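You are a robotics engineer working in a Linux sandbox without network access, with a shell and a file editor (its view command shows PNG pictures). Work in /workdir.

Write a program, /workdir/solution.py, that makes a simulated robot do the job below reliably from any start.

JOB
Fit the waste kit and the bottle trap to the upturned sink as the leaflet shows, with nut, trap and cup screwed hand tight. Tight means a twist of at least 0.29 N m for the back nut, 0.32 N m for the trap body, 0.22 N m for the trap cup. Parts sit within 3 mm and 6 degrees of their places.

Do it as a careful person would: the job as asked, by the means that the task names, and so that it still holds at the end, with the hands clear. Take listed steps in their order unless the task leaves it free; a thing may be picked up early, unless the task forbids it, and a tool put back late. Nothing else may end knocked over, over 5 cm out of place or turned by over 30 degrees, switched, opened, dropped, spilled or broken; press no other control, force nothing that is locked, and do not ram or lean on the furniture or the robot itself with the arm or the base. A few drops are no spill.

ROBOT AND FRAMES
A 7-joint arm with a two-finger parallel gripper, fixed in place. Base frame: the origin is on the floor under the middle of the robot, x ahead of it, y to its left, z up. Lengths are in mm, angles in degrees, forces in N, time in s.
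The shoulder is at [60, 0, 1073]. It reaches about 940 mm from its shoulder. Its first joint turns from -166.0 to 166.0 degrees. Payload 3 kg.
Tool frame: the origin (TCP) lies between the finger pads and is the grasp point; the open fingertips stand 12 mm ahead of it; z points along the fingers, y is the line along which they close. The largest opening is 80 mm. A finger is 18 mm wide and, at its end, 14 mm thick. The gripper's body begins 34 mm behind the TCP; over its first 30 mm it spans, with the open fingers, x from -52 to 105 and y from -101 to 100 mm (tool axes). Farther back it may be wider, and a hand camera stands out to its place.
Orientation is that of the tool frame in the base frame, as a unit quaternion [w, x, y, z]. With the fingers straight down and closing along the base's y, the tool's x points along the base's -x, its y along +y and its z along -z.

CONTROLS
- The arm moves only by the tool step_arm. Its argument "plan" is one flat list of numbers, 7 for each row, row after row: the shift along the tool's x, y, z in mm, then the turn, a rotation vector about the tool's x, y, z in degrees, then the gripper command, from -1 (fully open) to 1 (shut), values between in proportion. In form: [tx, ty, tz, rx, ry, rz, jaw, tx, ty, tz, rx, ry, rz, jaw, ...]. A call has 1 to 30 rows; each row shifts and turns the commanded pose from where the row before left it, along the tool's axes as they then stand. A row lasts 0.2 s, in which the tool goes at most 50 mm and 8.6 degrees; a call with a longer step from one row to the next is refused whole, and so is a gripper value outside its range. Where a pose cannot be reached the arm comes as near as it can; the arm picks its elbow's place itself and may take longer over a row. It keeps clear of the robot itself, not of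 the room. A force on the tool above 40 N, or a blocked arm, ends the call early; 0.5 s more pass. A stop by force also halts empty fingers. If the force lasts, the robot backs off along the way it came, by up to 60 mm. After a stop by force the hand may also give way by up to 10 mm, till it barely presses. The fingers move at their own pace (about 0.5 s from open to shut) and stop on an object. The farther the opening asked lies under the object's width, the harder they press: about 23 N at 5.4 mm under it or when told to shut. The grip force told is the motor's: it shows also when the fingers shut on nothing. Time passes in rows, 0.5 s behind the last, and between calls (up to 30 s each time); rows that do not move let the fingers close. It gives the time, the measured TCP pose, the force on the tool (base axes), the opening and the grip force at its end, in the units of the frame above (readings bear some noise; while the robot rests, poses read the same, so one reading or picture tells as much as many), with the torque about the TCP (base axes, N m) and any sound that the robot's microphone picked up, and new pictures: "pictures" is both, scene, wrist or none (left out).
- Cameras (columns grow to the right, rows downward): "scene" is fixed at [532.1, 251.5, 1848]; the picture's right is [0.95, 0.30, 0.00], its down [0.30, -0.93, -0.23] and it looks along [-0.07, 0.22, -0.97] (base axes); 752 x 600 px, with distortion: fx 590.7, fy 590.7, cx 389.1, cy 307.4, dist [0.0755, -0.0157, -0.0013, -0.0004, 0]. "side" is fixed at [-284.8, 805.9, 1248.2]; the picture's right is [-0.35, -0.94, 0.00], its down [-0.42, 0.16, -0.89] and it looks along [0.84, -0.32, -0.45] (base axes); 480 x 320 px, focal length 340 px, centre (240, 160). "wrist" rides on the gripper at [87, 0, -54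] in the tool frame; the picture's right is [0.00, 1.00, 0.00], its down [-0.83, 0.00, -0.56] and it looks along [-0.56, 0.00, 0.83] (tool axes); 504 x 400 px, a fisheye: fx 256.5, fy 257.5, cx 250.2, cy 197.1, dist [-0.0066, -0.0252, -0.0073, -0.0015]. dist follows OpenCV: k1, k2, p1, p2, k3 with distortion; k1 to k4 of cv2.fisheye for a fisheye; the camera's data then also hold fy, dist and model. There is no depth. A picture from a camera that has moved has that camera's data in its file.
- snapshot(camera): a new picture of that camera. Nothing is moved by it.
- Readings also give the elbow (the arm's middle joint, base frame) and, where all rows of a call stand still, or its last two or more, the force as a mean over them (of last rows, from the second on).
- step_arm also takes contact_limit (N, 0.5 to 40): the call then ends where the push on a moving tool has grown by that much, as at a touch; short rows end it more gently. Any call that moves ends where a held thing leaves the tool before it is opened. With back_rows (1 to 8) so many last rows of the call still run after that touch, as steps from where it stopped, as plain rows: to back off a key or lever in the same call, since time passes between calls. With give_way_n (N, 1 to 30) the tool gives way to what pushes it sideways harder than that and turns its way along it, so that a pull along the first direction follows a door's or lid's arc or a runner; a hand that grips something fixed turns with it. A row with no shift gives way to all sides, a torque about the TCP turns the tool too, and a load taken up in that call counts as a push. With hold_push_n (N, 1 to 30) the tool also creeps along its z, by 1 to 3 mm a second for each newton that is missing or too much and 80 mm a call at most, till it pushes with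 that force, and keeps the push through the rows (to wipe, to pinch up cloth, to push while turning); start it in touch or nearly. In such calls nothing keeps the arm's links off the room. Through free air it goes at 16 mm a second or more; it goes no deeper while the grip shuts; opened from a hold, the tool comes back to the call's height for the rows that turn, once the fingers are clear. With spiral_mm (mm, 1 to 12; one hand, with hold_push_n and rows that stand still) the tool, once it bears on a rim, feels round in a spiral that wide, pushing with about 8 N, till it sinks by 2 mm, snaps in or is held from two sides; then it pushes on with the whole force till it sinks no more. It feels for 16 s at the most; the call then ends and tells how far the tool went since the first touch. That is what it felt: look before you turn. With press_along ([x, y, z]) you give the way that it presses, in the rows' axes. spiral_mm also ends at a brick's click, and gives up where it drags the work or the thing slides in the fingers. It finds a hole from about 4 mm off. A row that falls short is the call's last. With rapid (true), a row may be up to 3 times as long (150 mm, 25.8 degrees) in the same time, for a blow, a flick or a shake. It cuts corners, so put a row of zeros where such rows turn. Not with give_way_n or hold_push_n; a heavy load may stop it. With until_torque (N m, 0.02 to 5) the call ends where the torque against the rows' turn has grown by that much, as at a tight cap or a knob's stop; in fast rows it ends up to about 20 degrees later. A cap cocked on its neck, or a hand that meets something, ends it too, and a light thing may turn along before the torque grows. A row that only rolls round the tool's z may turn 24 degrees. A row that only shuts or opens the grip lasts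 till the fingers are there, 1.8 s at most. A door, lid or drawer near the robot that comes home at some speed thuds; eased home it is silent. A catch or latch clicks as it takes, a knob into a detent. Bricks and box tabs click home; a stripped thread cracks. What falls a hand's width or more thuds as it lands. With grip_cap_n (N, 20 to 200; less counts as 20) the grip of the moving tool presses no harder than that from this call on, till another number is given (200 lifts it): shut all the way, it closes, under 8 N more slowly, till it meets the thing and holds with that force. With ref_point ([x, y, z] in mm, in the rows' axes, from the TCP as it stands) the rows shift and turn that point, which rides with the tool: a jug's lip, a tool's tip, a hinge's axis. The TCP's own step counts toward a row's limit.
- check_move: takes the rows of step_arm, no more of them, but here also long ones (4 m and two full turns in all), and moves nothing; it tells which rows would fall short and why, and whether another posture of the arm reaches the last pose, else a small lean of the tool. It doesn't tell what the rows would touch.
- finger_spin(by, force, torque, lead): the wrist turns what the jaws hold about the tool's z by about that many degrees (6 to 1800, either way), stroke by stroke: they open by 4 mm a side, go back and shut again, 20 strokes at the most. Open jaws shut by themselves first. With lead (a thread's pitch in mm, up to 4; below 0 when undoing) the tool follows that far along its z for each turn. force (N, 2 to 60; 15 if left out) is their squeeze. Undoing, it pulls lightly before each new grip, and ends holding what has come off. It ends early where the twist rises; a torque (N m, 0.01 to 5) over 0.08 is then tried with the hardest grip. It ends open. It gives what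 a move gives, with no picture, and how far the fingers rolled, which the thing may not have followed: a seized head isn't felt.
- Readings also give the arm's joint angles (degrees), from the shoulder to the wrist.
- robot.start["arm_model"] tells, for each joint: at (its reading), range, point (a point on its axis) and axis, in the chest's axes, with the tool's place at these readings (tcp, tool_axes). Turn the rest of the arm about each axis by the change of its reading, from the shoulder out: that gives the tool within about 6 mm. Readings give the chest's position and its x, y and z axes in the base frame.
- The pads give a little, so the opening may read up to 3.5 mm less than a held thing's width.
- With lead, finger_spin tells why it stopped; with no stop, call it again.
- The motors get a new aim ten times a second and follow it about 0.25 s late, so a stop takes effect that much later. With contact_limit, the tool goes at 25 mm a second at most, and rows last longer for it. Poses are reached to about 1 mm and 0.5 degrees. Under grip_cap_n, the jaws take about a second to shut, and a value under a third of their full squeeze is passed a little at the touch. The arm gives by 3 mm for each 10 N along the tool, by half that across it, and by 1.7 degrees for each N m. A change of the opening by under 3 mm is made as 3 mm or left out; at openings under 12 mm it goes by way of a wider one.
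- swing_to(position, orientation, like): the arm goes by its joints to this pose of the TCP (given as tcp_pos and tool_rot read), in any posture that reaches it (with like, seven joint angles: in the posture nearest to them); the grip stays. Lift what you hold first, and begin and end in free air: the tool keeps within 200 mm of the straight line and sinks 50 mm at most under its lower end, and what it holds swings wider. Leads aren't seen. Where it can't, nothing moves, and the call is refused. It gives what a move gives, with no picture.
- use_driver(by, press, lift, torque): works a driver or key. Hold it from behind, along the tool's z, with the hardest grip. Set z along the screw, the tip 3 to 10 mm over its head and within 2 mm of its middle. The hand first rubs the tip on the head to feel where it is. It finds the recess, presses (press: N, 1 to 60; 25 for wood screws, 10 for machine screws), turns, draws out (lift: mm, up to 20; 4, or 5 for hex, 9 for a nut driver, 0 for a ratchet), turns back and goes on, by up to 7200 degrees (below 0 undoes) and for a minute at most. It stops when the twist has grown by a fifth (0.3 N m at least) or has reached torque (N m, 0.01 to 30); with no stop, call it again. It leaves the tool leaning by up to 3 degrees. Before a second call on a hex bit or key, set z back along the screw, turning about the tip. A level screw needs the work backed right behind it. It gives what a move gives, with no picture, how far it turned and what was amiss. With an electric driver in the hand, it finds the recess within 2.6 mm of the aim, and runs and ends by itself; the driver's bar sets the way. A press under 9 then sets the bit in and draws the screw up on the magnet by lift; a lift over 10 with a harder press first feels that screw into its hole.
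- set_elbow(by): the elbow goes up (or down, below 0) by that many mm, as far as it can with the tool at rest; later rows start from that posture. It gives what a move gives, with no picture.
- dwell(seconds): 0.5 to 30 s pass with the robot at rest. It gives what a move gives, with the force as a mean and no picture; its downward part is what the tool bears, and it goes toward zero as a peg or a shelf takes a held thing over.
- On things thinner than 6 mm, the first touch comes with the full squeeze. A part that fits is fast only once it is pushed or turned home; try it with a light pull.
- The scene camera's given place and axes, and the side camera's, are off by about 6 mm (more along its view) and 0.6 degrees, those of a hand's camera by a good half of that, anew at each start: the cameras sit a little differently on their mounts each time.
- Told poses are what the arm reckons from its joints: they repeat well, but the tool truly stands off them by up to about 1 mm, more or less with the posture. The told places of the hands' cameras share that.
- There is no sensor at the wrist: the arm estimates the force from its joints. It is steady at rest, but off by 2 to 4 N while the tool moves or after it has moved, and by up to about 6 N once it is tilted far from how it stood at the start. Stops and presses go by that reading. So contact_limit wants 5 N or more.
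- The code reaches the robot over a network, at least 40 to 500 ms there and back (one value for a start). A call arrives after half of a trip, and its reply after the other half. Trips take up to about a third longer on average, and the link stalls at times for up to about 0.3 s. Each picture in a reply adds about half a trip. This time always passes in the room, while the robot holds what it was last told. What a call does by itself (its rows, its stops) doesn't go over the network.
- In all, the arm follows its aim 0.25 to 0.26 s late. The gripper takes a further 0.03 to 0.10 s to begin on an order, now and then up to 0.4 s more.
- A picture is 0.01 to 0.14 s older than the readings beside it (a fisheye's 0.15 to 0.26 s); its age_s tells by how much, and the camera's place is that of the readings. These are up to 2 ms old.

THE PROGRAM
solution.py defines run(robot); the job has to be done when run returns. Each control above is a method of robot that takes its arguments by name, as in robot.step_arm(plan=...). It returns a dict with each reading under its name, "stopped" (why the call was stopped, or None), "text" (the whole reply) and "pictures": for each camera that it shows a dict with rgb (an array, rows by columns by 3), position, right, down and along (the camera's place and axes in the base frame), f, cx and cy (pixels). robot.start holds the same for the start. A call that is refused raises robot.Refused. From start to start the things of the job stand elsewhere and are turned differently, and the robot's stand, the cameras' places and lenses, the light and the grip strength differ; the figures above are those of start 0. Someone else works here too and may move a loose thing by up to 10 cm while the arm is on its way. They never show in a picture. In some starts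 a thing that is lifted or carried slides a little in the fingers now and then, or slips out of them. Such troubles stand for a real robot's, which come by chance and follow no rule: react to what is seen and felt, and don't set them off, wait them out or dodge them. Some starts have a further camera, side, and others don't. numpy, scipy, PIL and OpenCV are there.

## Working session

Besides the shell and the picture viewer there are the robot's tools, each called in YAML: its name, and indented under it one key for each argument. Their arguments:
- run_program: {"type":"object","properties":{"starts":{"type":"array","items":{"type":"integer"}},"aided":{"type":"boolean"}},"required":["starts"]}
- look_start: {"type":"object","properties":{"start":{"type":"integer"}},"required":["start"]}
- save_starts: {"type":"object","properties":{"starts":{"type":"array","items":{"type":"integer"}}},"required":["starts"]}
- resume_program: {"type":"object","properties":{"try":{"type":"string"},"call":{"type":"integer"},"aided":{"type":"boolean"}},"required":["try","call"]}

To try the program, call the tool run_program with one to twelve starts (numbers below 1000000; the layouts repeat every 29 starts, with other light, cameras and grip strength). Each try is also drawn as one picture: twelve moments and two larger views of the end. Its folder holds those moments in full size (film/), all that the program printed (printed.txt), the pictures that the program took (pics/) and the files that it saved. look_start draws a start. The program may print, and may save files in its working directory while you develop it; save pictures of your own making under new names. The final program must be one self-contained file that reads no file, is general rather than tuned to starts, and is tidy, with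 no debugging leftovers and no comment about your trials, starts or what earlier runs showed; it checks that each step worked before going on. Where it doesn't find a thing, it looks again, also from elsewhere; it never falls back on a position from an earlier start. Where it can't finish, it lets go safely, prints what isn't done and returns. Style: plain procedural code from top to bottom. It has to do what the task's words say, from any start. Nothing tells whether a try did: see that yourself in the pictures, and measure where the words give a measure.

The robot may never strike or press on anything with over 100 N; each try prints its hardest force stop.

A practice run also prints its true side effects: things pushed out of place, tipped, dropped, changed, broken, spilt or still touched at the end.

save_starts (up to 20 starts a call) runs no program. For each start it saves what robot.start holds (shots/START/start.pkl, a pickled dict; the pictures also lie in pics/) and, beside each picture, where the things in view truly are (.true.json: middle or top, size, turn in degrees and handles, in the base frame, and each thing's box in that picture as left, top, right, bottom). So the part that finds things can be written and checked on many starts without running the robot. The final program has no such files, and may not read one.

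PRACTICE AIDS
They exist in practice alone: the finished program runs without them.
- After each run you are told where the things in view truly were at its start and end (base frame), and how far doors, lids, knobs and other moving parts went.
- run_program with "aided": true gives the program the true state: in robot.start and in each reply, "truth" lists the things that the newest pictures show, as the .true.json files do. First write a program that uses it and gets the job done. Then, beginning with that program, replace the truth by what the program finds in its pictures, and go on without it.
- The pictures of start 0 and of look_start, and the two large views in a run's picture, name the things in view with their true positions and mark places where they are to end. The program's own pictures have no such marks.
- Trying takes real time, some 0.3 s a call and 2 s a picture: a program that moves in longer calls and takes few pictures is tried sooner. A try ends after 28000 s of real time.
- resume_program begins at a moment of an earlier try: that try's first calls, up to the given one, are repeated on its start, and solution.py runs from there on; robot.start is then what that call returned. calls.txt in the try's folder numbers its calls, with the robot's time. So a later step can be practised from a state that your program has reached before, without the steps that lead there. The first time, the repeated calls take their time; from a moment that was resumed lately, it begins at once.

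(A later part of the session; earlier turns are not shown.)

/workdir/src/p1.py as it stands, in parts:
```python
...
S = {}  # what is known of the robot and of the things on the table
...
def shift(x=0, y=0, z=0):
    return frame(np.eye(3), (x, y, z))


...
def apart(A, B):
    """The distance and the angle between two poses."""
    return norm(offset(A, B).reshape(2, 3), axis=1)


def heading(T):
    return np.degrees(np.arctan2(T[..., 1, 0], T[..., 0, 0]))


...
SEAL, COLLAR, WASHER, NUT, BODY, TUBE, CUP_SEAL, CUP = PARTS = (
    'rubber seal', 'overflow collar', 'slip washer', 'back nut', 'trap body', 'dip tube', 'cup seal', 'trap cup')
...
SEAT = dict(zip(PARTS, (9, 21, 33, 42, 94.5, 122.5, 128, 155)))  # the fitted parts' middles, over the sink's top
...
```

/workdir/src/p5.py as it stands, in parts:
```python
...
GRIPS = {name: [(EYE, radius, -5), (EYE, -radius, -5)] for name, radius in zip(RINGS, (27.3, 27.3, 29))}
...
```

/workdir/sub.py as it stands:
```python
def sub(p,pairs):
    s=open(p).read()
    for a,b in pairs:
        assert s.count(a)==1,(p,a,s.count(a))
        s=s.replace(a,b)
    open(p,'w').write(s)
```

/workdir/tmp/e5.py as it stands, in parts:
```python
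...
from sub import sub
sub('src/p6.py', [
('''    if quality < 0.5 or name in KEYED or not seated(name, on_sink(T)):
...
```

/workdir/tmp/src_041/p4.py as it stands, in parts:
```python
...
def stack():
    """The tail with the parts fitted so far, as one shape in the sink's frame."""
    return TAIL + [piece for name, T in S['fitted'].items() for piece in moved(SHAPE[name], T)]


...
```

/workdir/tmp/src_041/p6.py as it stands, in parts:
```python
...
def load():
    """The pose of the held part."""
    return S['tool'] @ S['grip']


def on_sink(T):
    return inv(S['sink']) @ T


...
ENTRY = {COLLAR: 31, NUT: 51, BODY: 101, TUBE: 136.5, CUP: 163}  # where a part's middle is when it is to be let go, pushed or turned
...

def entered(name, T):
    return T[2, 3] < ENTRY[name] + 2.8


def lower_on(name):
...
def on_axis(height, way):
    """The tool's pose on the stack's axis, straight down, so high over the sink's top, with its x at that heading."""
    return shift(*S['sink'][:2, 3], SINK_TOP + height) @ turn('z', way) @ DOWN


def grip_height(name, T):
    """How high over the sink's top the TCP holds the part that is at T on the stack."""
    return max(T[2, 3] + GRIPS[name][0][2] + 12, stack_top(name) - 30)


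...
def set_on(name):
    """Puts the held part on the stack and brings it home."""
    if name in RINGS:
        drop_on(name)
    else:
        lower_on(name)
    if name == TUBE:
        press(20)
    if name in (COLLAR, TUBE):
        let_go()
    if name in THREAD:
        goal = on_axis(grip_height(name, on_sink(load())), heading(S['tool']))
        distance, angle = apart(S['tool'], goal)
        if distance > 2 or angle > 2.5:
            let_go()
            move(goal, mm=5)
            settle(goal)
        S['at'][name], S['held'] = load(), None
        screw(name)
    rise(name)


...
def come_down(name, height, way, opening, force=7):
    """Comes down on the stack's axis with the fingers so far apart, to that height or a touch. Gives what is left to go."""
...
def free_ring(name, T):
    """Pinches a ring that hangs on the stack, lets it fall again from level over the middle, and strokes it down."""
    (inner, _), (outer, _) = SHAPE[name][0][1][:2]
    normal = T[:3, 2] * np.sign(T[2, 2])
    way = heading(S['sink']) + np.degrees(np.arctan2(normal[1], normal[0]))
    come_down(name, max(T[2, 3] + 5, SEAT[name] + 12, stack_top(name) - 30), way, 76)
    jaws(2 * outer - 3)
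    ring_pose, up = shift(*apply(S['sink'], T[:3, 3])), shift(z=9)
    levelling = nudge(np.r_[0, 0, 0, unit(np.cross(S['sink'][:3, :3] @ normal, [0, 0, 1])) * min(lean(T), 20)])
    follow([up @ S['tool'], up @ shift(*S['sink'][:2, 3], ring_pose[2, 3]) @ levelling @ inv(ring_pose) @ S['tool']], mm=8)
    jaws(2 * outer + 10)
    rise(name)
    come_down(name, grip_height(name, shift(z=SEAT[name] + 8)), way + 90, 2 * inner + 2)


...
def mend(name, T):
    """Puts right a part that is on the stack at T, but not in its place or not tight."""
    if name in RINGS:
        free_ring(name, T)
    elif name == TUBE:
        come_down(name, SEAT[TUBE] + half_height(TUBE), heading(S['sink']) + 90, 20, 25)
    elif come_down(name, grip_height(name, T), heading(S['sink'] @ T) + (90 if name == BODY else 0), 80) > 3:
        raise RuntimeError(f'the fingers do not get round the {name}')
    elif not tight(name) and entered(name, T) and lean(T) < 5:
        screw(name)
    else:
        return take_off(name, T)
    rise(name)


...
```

```bash
cd /workdir && python - <<'E'
from sub import sub
sub('src/p6.py',[('''def entered(name, T):
    return T[2, 3] < ENTRY[name] + 2.8
''','''def entered(name, T):
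    """Whether a part at T has got past the stack's rims. A thread that takes may draw it down a little in the fingers."""
    return T[2, 3] < ENTRY[name] + (5.8 if name in (NUT, BODY) else 2.8)
'''),
('''        goal = on_axis(grip_height(name, on_sink(load())), heading(S['tool']))
        distance, angle = apart(S['tool'], goal)
        if distance > 2 or angle > 2.5:
''','''        goal = on_axis(grip_height(name, ENTRY[name]), heading(S['tool']))
        distance, angle = apart(S['tool'], goal)
        if distance > 2.5 or angle > 2.5:
'''),
('''def grip_height(name, T):
    """How high over the sink's top the TCP holds the part that is at T on the stack."""
    return max(T[2, 3] + GRIPS''','''def grip_height(name, middle):
    """How high over the sink's top the TCP holds a part on the stack that has its middle at that height."""
    return max(middle + GRIPS'''),
("grip_height(name, shift(z=SEAT[name] + 8))","grip_height(name, SEAT[name] + 8)"),
("come_down(name, grip_height(name, T),","come_down(name, grip_height(name, T[2, 3]),")])
E
grep -n grip_height src/*.py
grep -h "creep left.*part \[ *-\?[0-9]\.[0-9]* *-\?[0-9]\.[0-9]* *1[0-9][0-9]\." runs/03[5-9]*/log.txt runs/04*/log.txt runs/05*/log.txt | sed 's/.*part//' | tr -d '[]' | awk '{print $3}' | sort -n | awk '{printf "%s ", $1}'; echo; grep -h "spin .*, 35," runs/049*/log.txt runs/050*/log.txt | sed 's/.*spin//' | cut -c1-70 | sort | awk '{print}' | grep -v "True \['fingers rolled: [0-9]\.0" | head -70
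```

```text
src/p6.py:257:def grip_height(name, middle):
src/p6.py:310:        goal = on_axis(grip_height(name, ENTRY[name]), heading(S['tool']))
src/p6.py:395:    come_down(name, grip_height(name, SEAT[name] + 8), way + 90, 2 * inner + 2)
src/p6.py:418:    elif come_down(name, grip_height(name, T[2, 3]), heading(S['sink'] @ T) + (90 if name == BODY else 0), 80) > 3:
100.3 100.3 100.5 100.6 100.6 100.6 100.7 100.7 100.7 100.7 100.7 100.7 100.8 100.8 100.8 100.8 100.8 100.9 100.9 100.9 100.9 100.9 100.9 100.9 100.9 100.9 101. 101. 101. 101. 101. 101. 101. 101. 101. 101. 101. 101. 101.1 101.1 101.1 101.1 101.1 101.1 101.1 101.1 101.1 101.1 101.1 101.2 101.2 101.2 101.2 101.2 101.2 101.2 101.2 101.2 101.3 101.4 101.4 101.4 101.4 101.5 101.6 101.6 101.6 101.6 129.3 129.3 129.3 129.4 129.4 129.5 129.6 129.6 129.6 129.7 129.7 129.7 129.7 129.8 129.9 129.9 130. 130. 130. 130. 130.1 130.1 130.1 130.2 130.2 130.2 130.2 130.2 130.3 130.3 130.4 130.5 130.5 130.5 130.7 130.7 130.7 130.7 130.7 130.7 130.8 130.9 130.9 130.9 131. 131. 131. 131.1 131.1 131.1 131.2 131.2 131.2 131.5 131.5 131.7 135.5 135.7 135.9 136.1 136.2 136.3 136.3 136.3 136.7 136.7 136.7 136.8 161.9 161.9 161.9 161.9 162. 162. 162. 162.1 162.1 162.2 162.2 162.2 162.2 162.3 162.3 162.3 162.3 162.3 162.3 162.3 162.3 162.3 162.4 162.4 162.4 162.4 162.4 162.4 162.4 162.4 162.5 162.5 162.5 162.5 162.5 162.6 162.6 162.6 162.6 162.6 162.7 162.7 162.7 162.7 162.7 162.7 162.7 162.8 163. 163. 163.1 163.1 163.1 163.2 163.2 163.2 163.4 163.5 163.6 163.6 163.7 163.7 163.9 164. 164. 164. 164. 
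 ('back nut', 35, 0.45) False ['fingers rolled: 35.0'] [ 0.2 -1.8 50.5
 ('back nut', 35, 0.45) False ['fingers rolled: 35.0'] [ 0.4  0.7 48.5
 ('back nut', 35, 0.45) False ['fingers rolled: 35.0'] [ 1.8  0.4 47.8
 ('back nut', 35, 0.45) False ['fingers rolled: 35.0'] [-0.1 -0.2 47.7
 ('back nut', 35, 0.45) True ['fingers rolled: 14.0'] [ 0.9  1.4 49.1]
 ('back nut', 35, 0.45) True ['fingers rolled: 15.0'] [ 0.7 -0.2 51.2]
 ('back nut', 35, 0.45) True ['fingers rolled: 15.0'] [-0. -2. 50.] w7
 ('back nut', 35, 0.45) True ['fingers rolled: 18.0'] [-0.1 -0.  49.1]
 ('trap body', 35, 0.54) False ['fingers rolled: 35.0'] [  0.4  -0.1 1
 ('trap body', 35, 0.54) False ['fingers rolled: 35.0'] [  0.5  -1.2 1
 ('trap body', 35, 0.54) False ['fingers rolled: 35.0'] [  0.6   0.2 1
 ('trap body', 35, 0.54) False ['fingers rolled: 35.0'] [  0.7  -0.2 1
 ('trap body', 35, 0.54) False ['fingers rolled: 35.0'] [  0.9   0.7 1
 ('trap body', 35, 0.54) False ['fingers rolled: 35.0'] [  0.9  -0.4 1
 ('trap body', 35, 0.54) False ['fingers rolled: 35.0'] [ -0.   -0.1 1
 ('trap body', 35, 0.54) False ['fingers rolled: 35.0'] [ -0.1  -0.8 1
 ('trap body', 35, 0.54) False ['fingers rolled: 35.0'] [ -0.3  -0.4 1
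 ('trap body', 35, 0.54) False ['fingers rolled: 35.0'] [ -0.4  -0.4 1
 ('trap body', 35, 0.54) False ['fingers rolled: 35.0'] [ -0.9  -1.1 1
 ('trap body', 35, 0.54) True ['fingers rolled: 14.0'] [  0.4   0.8 13
 ('trap body', 35, 0.54) True ['fingers rolled: 14.0'] [  0.4  -0.3 14
 ('trap body', 35, 0.54) True ['fingers rolled: 15.0'] [  0.3  -0.  13
 ('trap body', 35, 0.54) True ['fingers rolled: 15.0'] [ -0.4  -1.2 13
 ('trap body', 35, 0.54) True ['fingers rolled: 18.0'] [  0.   -0.2 14
 ('trap body', 35, 0.54) True ['fingers rolled: 18.0'] [  0.4  -1.4 13
 ('trap body', 35, 0.54) True ['fingers rolled: 19.0'] [ -0.1  -0.4 13
 ('trap body', 35, 0.54) True ['fingers rolled: 19.0'] [ -0.6  -1.  13
 ('trap body', 35, 0.54) True ['fingers rolled: 21.0'] [  0.   -0.6 13
 ('trap body', 35, 0.54) True ['fingers rolled: 21.0'] [  0.2  -0.5 13
 ('trap body', 35, 0.54) True ['fingers rolled: 21.0'] [  0.4  -0.5 13
 ('trap body', 35, 0.54) True ['fingers rolled: 21.0'] [ -0.6  -0.6 13
 ('trap body', 35, 0.54) True ['fingers rolled: 24.0'] [  0.   -0.7 14
```

```bash
cd /workdir && for r in 049_start213 049_start214 049_start217 050_start229 050_start232 050_start235; do echo == $r; grep "spin\|inspect [bt]" runs/$r/log.txt | grep -v "None" | sed 's/fingers rolled: //' | cut -c14-130 | grep -v "800.0\|, 60, .*False"; done
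```

```text
== 049_start213
 spin ('back nut', 800, 0.35) True ['562.0'] [ 0.4  0.8 48.3] w77.7 j[ 60.  26.  -6. 110.   4.  44.  50.] v54
 spin ('back nut', 35, 0.45) False ['35.0'] [ 0.4  0.7 48.5] w76.5 j[ 60.  26.  -6. 110.   5.  44.  85.] v54
 inspect back nut q0.56 [ 0.1  0.1 41. ] h-0.0 l1.3 TRUE [424.0, 510.0, 894.0] y125.0 t0 v57
  spin ('back nut', 60, 0.35) True ['1.0'] [-0.  -0.  47.7] w76.8 j[ 43.  26.  12. 110.  -8.  45. -74.] v57
  spin ('back nut', 35, 0.45) False ['35.0'] [-0.1 -0.2 47.7] w76.5 j[ 41.  26.  14. 110.  -9.  44. -40.] v57
 inspect back nut q0.59 [-0.   0.1 41. ] h-0.0 l0.5 TRUE [424.0, 510.0, 894.0] y123.0 t0 v60
 spin ('trap body', 800, 0.38) True ['235.0'] [ -0.6  -0.2 141.7] w67.5 j[ 28.  20.  29. 106. -12.  57. -53.] v69
 spin ('trap body', 35, 0.54) False ['35.0'] [ -0.3  -0.4 141.7] w67.5 j[ 33.  19.  23. 106. -10.  56. -13.] v69
 inspect trap body q0.6 [ 0.  -0.1 94.9] h6.8 l0.2 TRUE [437.0, 500.0, 947.0] y-39.0 t0 v72
  spin ('trap body', 60, 0.38) True ['1.0'] [  0.4   0.7 140.2] w67.5 j[ 36.  19.  20. 106.  -8.  56.  21.] v72
  spin ('trap body', 35, 0.54) False ['35.0'] [  0.9   0.7 140.1] w67.5 j[ 40.  18.  15. 107.  -6.  56.  55.] v72
 inspect trap body q0.57 [-0.1 -0.1 94.8] h4.3 l0.4 TRUE [436.0, 499.0, 947.0] y-41.0 t0 v75
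 spin ('trap cup', 800, 0.3) True ['177.0'] [  0.5   0.2 163.2] w78.0 j[ 38.  17.  18. 105.  -5.  59.  31.] v93
 spin ('trap cup', 35, 0.38) True ['1.0'] [  0.3  -0.3 163.6] w77.7 j[ 38.  17.  18. 105.  -6.  59.  37.] v93
 inspect trap cup q0.62 [ -0.2   0.  156.4] h-0.0 l0.6 TRUE [425.0, 510.0, 1007.0] y3.0 t0 v96
== 049_start214
 spin ('back nut', 800, 0.35) True ['568.0'] [ 0.2  0.1 50.1] w76.6 j[ 61.  27.  -2. 108.   0.  46.  54.] v66
 spin ('back nut', 35, 0.45) True ['1.0'] [-0.3 -0.6 50. ] w76.6 j[ 62.  27.  -3. 108.   1.  45.  59.] v66
 inspect back nut q0.53 [ 0.1 -0.3 40.9] h-0.0 l0.9 TRUE [388.0, 544.0, 894.0] y-56.0 t0 v69
 spin ('trap body', 800, 0.38) True ['177.0'] [  0.3  -0.2 139.8] w67.3 j[ 44.  20.  16. 105.  -7.  56.  31.] v83
 spin ('trap body', 35, 0.54) False ['35.0'] [  0.4  -0.1 139.8] w67.7 j[ 49.  20.  11. 105.  -6.  56.  68.] v83
 inspect trap body q0.57 [ 0.2  0.2 94.6] h4.0 l0.3 TRUE [400.0, 534.0, 947.0] y-41.0 t0 v86
  spin ('trap body', 60, 0.38) True ['1.0'] [ -0.2  -0.3 140.7] w67.7 j[ 43.  20.  18. 104.  -7.  56.  27.] v86
  spin ('trap body', 35, 0.54) False ['35.0'] [ -0.4  -0.4 140.6] w67.3 j[ 47.  20.  13. 104.  -6.  56.  60.] v86
 inspect trap body q0.59 [ 0.2  0.5 94.4] h3.4 l0.3 TRUE [400.0, 534.0, 947.0] y-42.0 t0 v89
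 spin ('trap cup', 800, 0.3) True ['178.0'] [  0.1  -0.7 164.8] w77.7 j[ 40.  19.  20. 103.  -7.  59.  33.] v115
 spin ('trap cup', 35, 0.38) True ['1.0'] [ -0.1  -0.9 165.1] w77.0 j[ 41.  19.  20. 103.  -7.  60.  40.] v115
 inspect trap cup q0.68 [ -0.1   0.5 155.3] h-0.0 l0.4 TRUE [388.0, 544.0, 1007.0] y170.0 t0 v118
== 049_start217
 spin ('back nut', 800, 0.35) True ['562.0'] [ 0.2 -1.8 50.2] w76.2 j[ 52.  25.  -3. 110.   1.  46.  48.] v46
 spin ('back nut', 35, 0.45) False ['35.0'] [ 0.2 -1.8 50.5] w76.8 j[ 54.  25.  -4. 111.   2.  46.  82.] v46
 inspect back nut q0.61 [ 0.1 -0.1 41.9] h-0.0 l0.7 TRUE [458.0, 473.0, 894.0] y-3.0 t0 v49
  spin ('back nut', 60, 0.35) True ['0.0'] [-0.6  0.  48.2] w77.5 j[ 36.  25.  14. 112.  -9.  44. -78.] v49
  spin ('back nut', 35, 0.45) True ['1.0'] [-0.4 -0.3 48. ] w77.5 j[ 38.  25.  13. 112.  -8.  44. -66.] v49
 inspect back nut q0.67 [ 0.3 -0.1 41.6] h0.0 l0.1 TRUE [458.0, 473.0, 894.0] y-3.0 t0 v52
 spin ('trap body', 800, 0.38) True ['223.0'] [ -0.3  -0.6 139.5] w67.7 j[ 24.  18.  28. 109. -10.  55. -70.] v92
 spin ('trap body', 35, 0.54) True ['21.0'] [  0.   -0.6 139.3] w67.0 j[ 26.  18.  25. 109.  -9.  54. -45.] v92
 inspect trap body q0.68 [-0.1 -0.1 94.7] h3.6 l0.3 TRUE [469.0, 463.0, 947.0] y-41.0 t0 v95
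 spin ('trap cup', 800, 0.3) True ['177.0'] [  0.9  -0.4 165.3] w76.8 j[ 34.  15.  17. 108.  -5.  57.  33.] v133
 spin ('trap cup', 35, 0.38) True ['1.0'] [  1.3  -0.3 165.6] w77.9 j[ 34.  15.  17. 108.  -5.  57.  39.] v133
 inspect trap cup q0.65 [ -0.1   0.1 156.5] h-0.0 l0.3 TRUE [457.0, 474.0, 1007.0] y58.0 t0 v136
== 050_start229
 spin ('back nut', 800, 0.35) True ['541.0'] [ 0.5 -0.4 49.7] w77.4 j[ 48.  23.  17. 115.  -9.  44.  47.] v55
 spin ('back nut', 35, 0.45) True ['1.0'] [ 0.9  0.5 49.8] w76.6 j[ 48.  23.  17. 115.  -9.  44.  49.] v55
 inspect back nut q0.62 [ 0.  -0.1 41.2] h0.0 l0.5 TRUE [317.0, 544.0, 894.0] y123.0 t0 v58
 spin ('trap body', 800, 0.38) True ['178.0'] [  0.1  -0.8 140. ] w67.3 j[ 43.  15.  22. 113.  -7.  53.  39.] v67
 spin ('trap body', 35, 0.54) False ['35.0'] [ -0.1  -0.8 139.7] w67.6 j[ 47.  14.  19. 113.  -6.  53.  73.] v67
 inspect trap body q0.7 [-0.1 -0.  94.6] h6.2 l0.1 TRUE [330.0, 534.0, 947.0] y-39.0 t0 v70
  spin ('trap body', 60, 0.38) True ['1.0'] [  0.1   0.2 140.4] w67.6 j[ 42.  15.  24. 112.  -7.  54.  30.] v70
  spin ('trap body', 35, 0.54) False ['35.0'] [ -0.   -0.1 140.3] w67.3 j[ 46.  15.  20. 112.  -6.  54.  67.] v70
 inspect trap body q0.72 [-0.2  0.  94.8] h4.1 l0.2 TRUE [329.0, 534.0, 947.0] y-41.0 t0 v73
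 spin ('trap cup', 800, 0.3) True ['177.0'] [  0.5  -0.8 163.9] w76.8 j[ 43.  13.  23. 112.  -6.  56.  35.] v91
 spin ('trap cup', 35, 0.38) True ['1.0'] [  0.3  -0.9 163.9] w77.7 j[ 43.  13.  23. 112.  -6.  56.  41.] v91
 inspect trap cup q0.68 [ -0.1   0.4 155.8] h-0.0 l0.6 TRUE [317.0, 544.0, 1007.0] y134.0 t0 v94
== 050_start232
 spin ('back nut', 800, 0.35) True ['552.0'] [ 0.5  0.6 48.3] w77.5 j[49. 42.  6. 82. -5. 56. 48.] v46
 spin ('back nut', 35, 0.45) True ['0.0'] [ 0.5  0.6 48.1] w76.9 j[49. 42.  6. 82. -5. 56. 48.] v46
 inspect back nut q0.6 [ 0.2 -0.2 42.2] h-0.0 l1.1 TRUE [495.0, 581.0, 894.0] y112.0 t0 v49
 spin ('trap body', 800, 0.38) True ['185.0'] [  0.8  -0.9 140.2] w67.7 j[46. 36. 10. 78. -6. 66. 36.] v63
 spin ('trap body', 35, 0.54) False ['35.0'] [  0.5  -1.2 140. ] w67.3 j[51. 36.  3. 78. -2. 66. 74.] v63
 inspect trap body q0.59 [-0.1  0.  95.1] h6.2 l0.4 TRUE [506.0, 571.0, 947.0] y-39.0 t0 v66
  spin ('trap body', 60, 0.38) True ['1.0'] [  0.5  -0.2 140.4] w67.7 j[50. 36.  4. 78. -2. 66. 17.] v66
  spin ('trap body', 35, 0.54) True ['1.0'] [  0.6   0.  140.4] w67.0 j[51. 36.  3. 78. -2. 66. 25.] v66
 inspect trap body q0.63 [-0.   0.  95.2] h0.7 l0.3 TRUE [505.0, 569.0, 946.0] y-45.0 t0 v69
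 spin ('trap cup', 800, 0.3) True ['185.0'] [ -0.2  -0.7 164.2] w76.9 j[46. 35. 10. 77. -5. 68. 33.] v90
 spin ('trap cup', 35, 0.38) True ['1.0'] [  0.3  -0.5 164.3] w77.9 j[46. 35.  9. 77. -4. 69. 39.] v90
 inspect trap cup q0.56 [ -0.2  -0.4 155.3] h0.0 l1.3 TRUE [493.0, 580.0, 1007.0] y61.0 t0 v93
== 050_start235
 spin ('back nut', 800, 0.35) True ['628.0'] [-0.1 -1.7 49.9] w76.3 j[ 43.  18.  -8. 121.   4.  41. -66.] v49
 spin ('back nut', 35, 0.45) True ['15.0'] [-0. -2. 50.] w77.5 j[ 44.  18.  -9. 122.   4.  40. -51.] v49
 inspect back nut q0.7 [ 0.  -0.2 41.6] h0.0 l0.7 TRUE [530.0, 332.0, 894.0] y-18.0 t0 v52
 spin ('trap body', 800, 0.38) True ['223.0'] [ -0.7  -1.2 140.4] w67.6 j[ 15.  10.  21. 118.  -3.  52. -70.] v61
 spin ('trap body', 35, 0.54) False ['35.0'] [ -0.9  -1.1 140.2] w67.3 j[ 18.  10.  18. 118.  -3.  52. -33.] v61
 inspect trap body q0.69 [ 0.4 -0.2 94.6] h0.4 l0.1 TRUE [541.0, 321.0, 946.0] y-45.0 t0 v64
  spin ('trap body', 60, 0.38) True ['1.0'] [  0.3  -0.7 139.9] w67.6 j[ 20.  10.  15. 118.  -3.  52.   4.] v64
  spin ('trap body', 35, 0.54) True ['21.0'] [  0.4  -0.5 139.9] w67.0 j[ 22.  10.  13. 118.  -3.  52.  30.] v64
 inspect trap body q0.71 [ 0.5 -0.2 94.9] h0.1 l0.2 TRUE [541.0, 321.0, 946.0] y-45.0 t0 v67
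 spin ('trap cup', 800, 0.3) True ['177.0'] [  0.1  -0.9 162.7] w76.9 j[ 22.   8.  14. 116.  -1.  56.  35.] v85
 spin ('trap cup', 35, 0.38) True ['1.0'] [  0.   -1.1 162.9] w78.1 j[ 22.   8.  14. 116.  -2.  56.  41.] v85
 inspect trap cup q0.69 [  0.4  -0.2 155.4] h-0.0 l0.6 TRUE [529.0, 332.0, 1007.0] y62.0 t0 v88
```

```bash
cd /workdir && awk 'length>130{print FILENAME": "FNR": "length}' src/p*.py | wc -l; awk 'length>120{n++} END{print n}' src/p*.py; awk 'length>125{print FILENAME":"FNR":"length": "$0}' src/p*.py
```

```text
13
47
src/p2.py:90:132:     balls += [(x, y, z, 5) for y in np.linspace(-101, 101, 11) for x, z in ((-24, -34), (0, -34), (24, -34), (-32, -75), (32, -75))]
src/p2.py:193:127:         a[6], b[6] = np.clip(wanted, *S['range'][:, 6] + [10, -10])  # the hand rolls on its way up or down if the joint cannot
src/p2.py:210:138:     """Frees an arm that has run into its joints' ends: it bends its wrist the usual way, and goes by its joints to high over the goal."""
src/p3.py:123:132:     P = np.vstack([apply(F, circle(r, z, gap)[0]) for F, profile in shape for a, b in zip(profile[:-1], profile[1:]) if b[1] >= a[1]
src/p4.py:29:129:     ways = np.array([(a, b, d) for a in range(0, 360, 15) for b in (0, 15, 30) for d in least + np.array([0, 30, 60, 100, 140])])
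src/p4.py:30:136:     poses = np.array([shift(*target) @ turn('z', a) @ turn('y', b) @ DOWN @ shift(0.56 * d - 87, 0, 54 - 0.83 * d) for a, b, d in ways])
src/p4.py:74:135:     seen = [fit(shape, search(shape, [EYE], v, S['sink'], (30, 30), 1, gap=3)[0][1], [v], (3, 3, 6, 0.1, 0.1, 0.01))[1] for v in views]
src/p4.py:124:131:     jolts = [turn(axis, a) for axis in 'xy' for a in (-8, 8)] + [turn('z', a) for a in range(0, 360, 15 if name in KEYED else 360)]
src/p5.py:30:127:         for opening, things, least in ((gape(name), [barrel], 0.5), (WIDTH[name], branches, 2.5), (gape(name), branches, 2.5)):
src/p5.py:71:126:     tilt, askew = np.degrees(np.arccos(np.clip(-G[:, 2, 2], -1, 1))), np.degrees(np.arcsin(np.minimum(np.abs(G[:, 0, 1]), 1)))
src/p5.py:84:131:     merit = np.minimum(gaps(spots, things), 110) - np.maximum(0, np.abs(norm((spots - S['points'][0])[:, :2], axis=1) - 600) - 130)
src/p5.py:111:129:         price = np.where((np.abs(G[:, 2, 2]) < 0.01) & (G[:, 2, 3] > 0), 25, fitting)  # a level grasp at the top can stand it up
src/p6.py:88:127:     """Lifts the held part a little on the stack, and tells whether it is free. If the sink comes along, it goes down again."""
src/p6.py:125:128:     distance = {other: apart(T, S['at'][name])[0] for other, T in S['at'].items() if other != name and other not in S['fitted']}
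src/p6.py:176:133: ENTRY = {COLLAR: 31, NUT: 51, BODY: 101, TUBE: 136.5, CUP: 163}  # where a part's middle is when it is to be let go, pushed or turned
src/p6.py:177:135: THREAD = {NUT: (2.3, 0.35, 0.45), BODY: (2.3, 0.38, 0.54), CUP: (2.7, 0.3, 0.38)}  # the pitch; the twists (N m) to seat and to tighten
src/p6.py:186:132:         share, sink = best(fit(shape, S['sink'] @ shift(x, y), views, slack, others=others) for x in (0, 5, -5) for y in (0, 5, -5))
src/p6.py:296:131:     draw_back(shift(z=max(15, SINK_TOP + max(stack_top(name), SEAT[name] + half_height(name)) + 30 - S['tool'][2, 3])) @ S['tool'])
src/p6.py:337:140:     poses = np.array([turn('z', a) @ turn('y', b) @ shift(x) for a in range(0, 360, 15) for b in range(15, 66, 10) for x in (-5, 0, 5, 10)])
src/p6.py:460:131:     S.update(robot=robot, jaw=-1, held=None, at={}, fitted={}, offered=set(), stops=dict.fromkeys(PARTS, 0), fixtures=[], knocks=0)
```

```bash
cd /workdir && cp -r src tmp/src_051 && awk 'length>120 && length<=125{print FILENAME":"FNR": "$0}' src/p*.py
```

```text
src/p1.py:78:     return EYE, [(inner, -height / 2), (outer, -height / 2), (outer, height / 2), (inner, height / 2), (inner, -height / 2)]
src/p1.py:117: # A colour is three ranges: red over green, green over blue and brightness, as logarithms taken against the board's wood.
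src/p2.py:9:     S['flange'] = frame(Rot.from_matrix((np.array(model['tool_axes']) @ axes).T).as_matrix(), model['tcp'] @ axes + chest)
src/p2.py:200:         things = solids(name) + ([] if hop else [(shift(z=BOARD), (2000, 2000, 85), 0)])  # loose parts may stand anywhere
src/p3.py:56:             boxes += [(side, (-11, half - 1.5, -14), (11, half + 17, 14)), (side, (-13, half + 2, -36), (13, half + 30, -8))]
src/p3.py:224:     """The picture as it falls on the level grid W: how sharp an edge runs in each of eight directions, and the likeness."""
src/p3.py:249:     for i0, i1, j0, j1 in [(*a, *b) for a in zip(tiles[0][:-1], tiles[0][1:]) for b in zip(tiles[1][:-1], tiles[1][1:])]:
src/p3.py:259:             kinds = np.r_[(np.round(np.arctan2(D[:, 1], D[:, 0]) * 8 / np.pi).astype(int) + 4) % 8, np.full(len(P) - n, 8)]
src/p3.py:264:                     layers[height] = layer(v, apply(area, np.dstack([grid, np.full(grid.shape[:2], height)])), pitch, name)
src/p4.py:5: SCENE_SLACK, WRIST_SLACK = [5, 5, 8, 0.6, 0.6, 0.6], [4, 4, 4, 0.4, 0.4, 0.4]  # how far a camera may sit off its told pose
src/p4.py:28:     """Points the hand's camera at the target from so many sides, and gives the pictures: none if it cannot get there."""
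src/p4.py:98:     return np.array([turn('z', a) @ T for T in ways for a in (range(0, 360, pace) if name in KEYED or lean(T) > 1 else [0])])
src/p4.py:105:     return np.array([shift(z=-apply(T, hull(name))[:, 2].min()) @ turn('z', a) @ T for T in ways for a in range(0, 360, 30)])
src/p4.py:141:     """Whether a loose part can rest so: in touch with something and not sunk into the board. A ring on edge must lean."""
src/p5.py:37:     """For each pose of the part and each grasp: the cost of taking or leaving it so, infinite without the least room."""
src/p5.py:46:             strain = np.maximum(0, 15 - margin) / 16 + np.maximum(0, 30 - Q[:, 5]) / 40  # a straight wrist may flip over
src/p6.py:43:     """Moves the tool slowly towards a pose until it feels a touch twice in one place. Gives how far it still has to go."""
src/p6.py:178: SURE = {SEAL: 0.54, WASHER: 0.3, CUP_SEAL: 0.3}  # how good a fit on the stack must be; a shadow can look like the black seal
src/p6.py:233:     """Whether a part at T has got past the stack's rims. A thread that takes may draw it down a little in the fingers."""
src/p6.py:272:     """Turns the part between the fingers. Tells whether it stopped at that twist or, undoing, whether it has come off."""
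src/p6.py:274:     why = note(S['robot'].finger_spin(by=by, force=20, torque=torque, lead=np.sign(by) * THREAD[name][0]))['stopped'] or ''
src/p6.py:282:     """Screws home the part between the fingers, and tightens it by a short turn: slipping fingers would drag the sink."""
src/p6.py:322:     """Looks at the stack from three sides. Gives the part's pose on it, in the sink's frame, or None if it is not there."""
src/p6.py:358:     """Whether to believe a fit at T on the stack: a seated ring shows clearly, and no other part dips below its seat."""
src/p6.py:373:     """Comes down on the stack's axis with the fingers so far apart, to that height or a touch. Gives what is left to go."""
src/p6.py:376:     over = shift(z=max(SINK_TOP + stack_top(name), apply(S['at'][name], hull(name))[:, 2].max()) + 20 - goal[2, 3]) @ goal
src/p6.py:392:     follow([up @ S['tool'], up @ shift(*S['sink'][:2, 3], ring_pose[2, 3]) @ levelling @ inv(ring_pose) @ S['tool']], mm=8)
```

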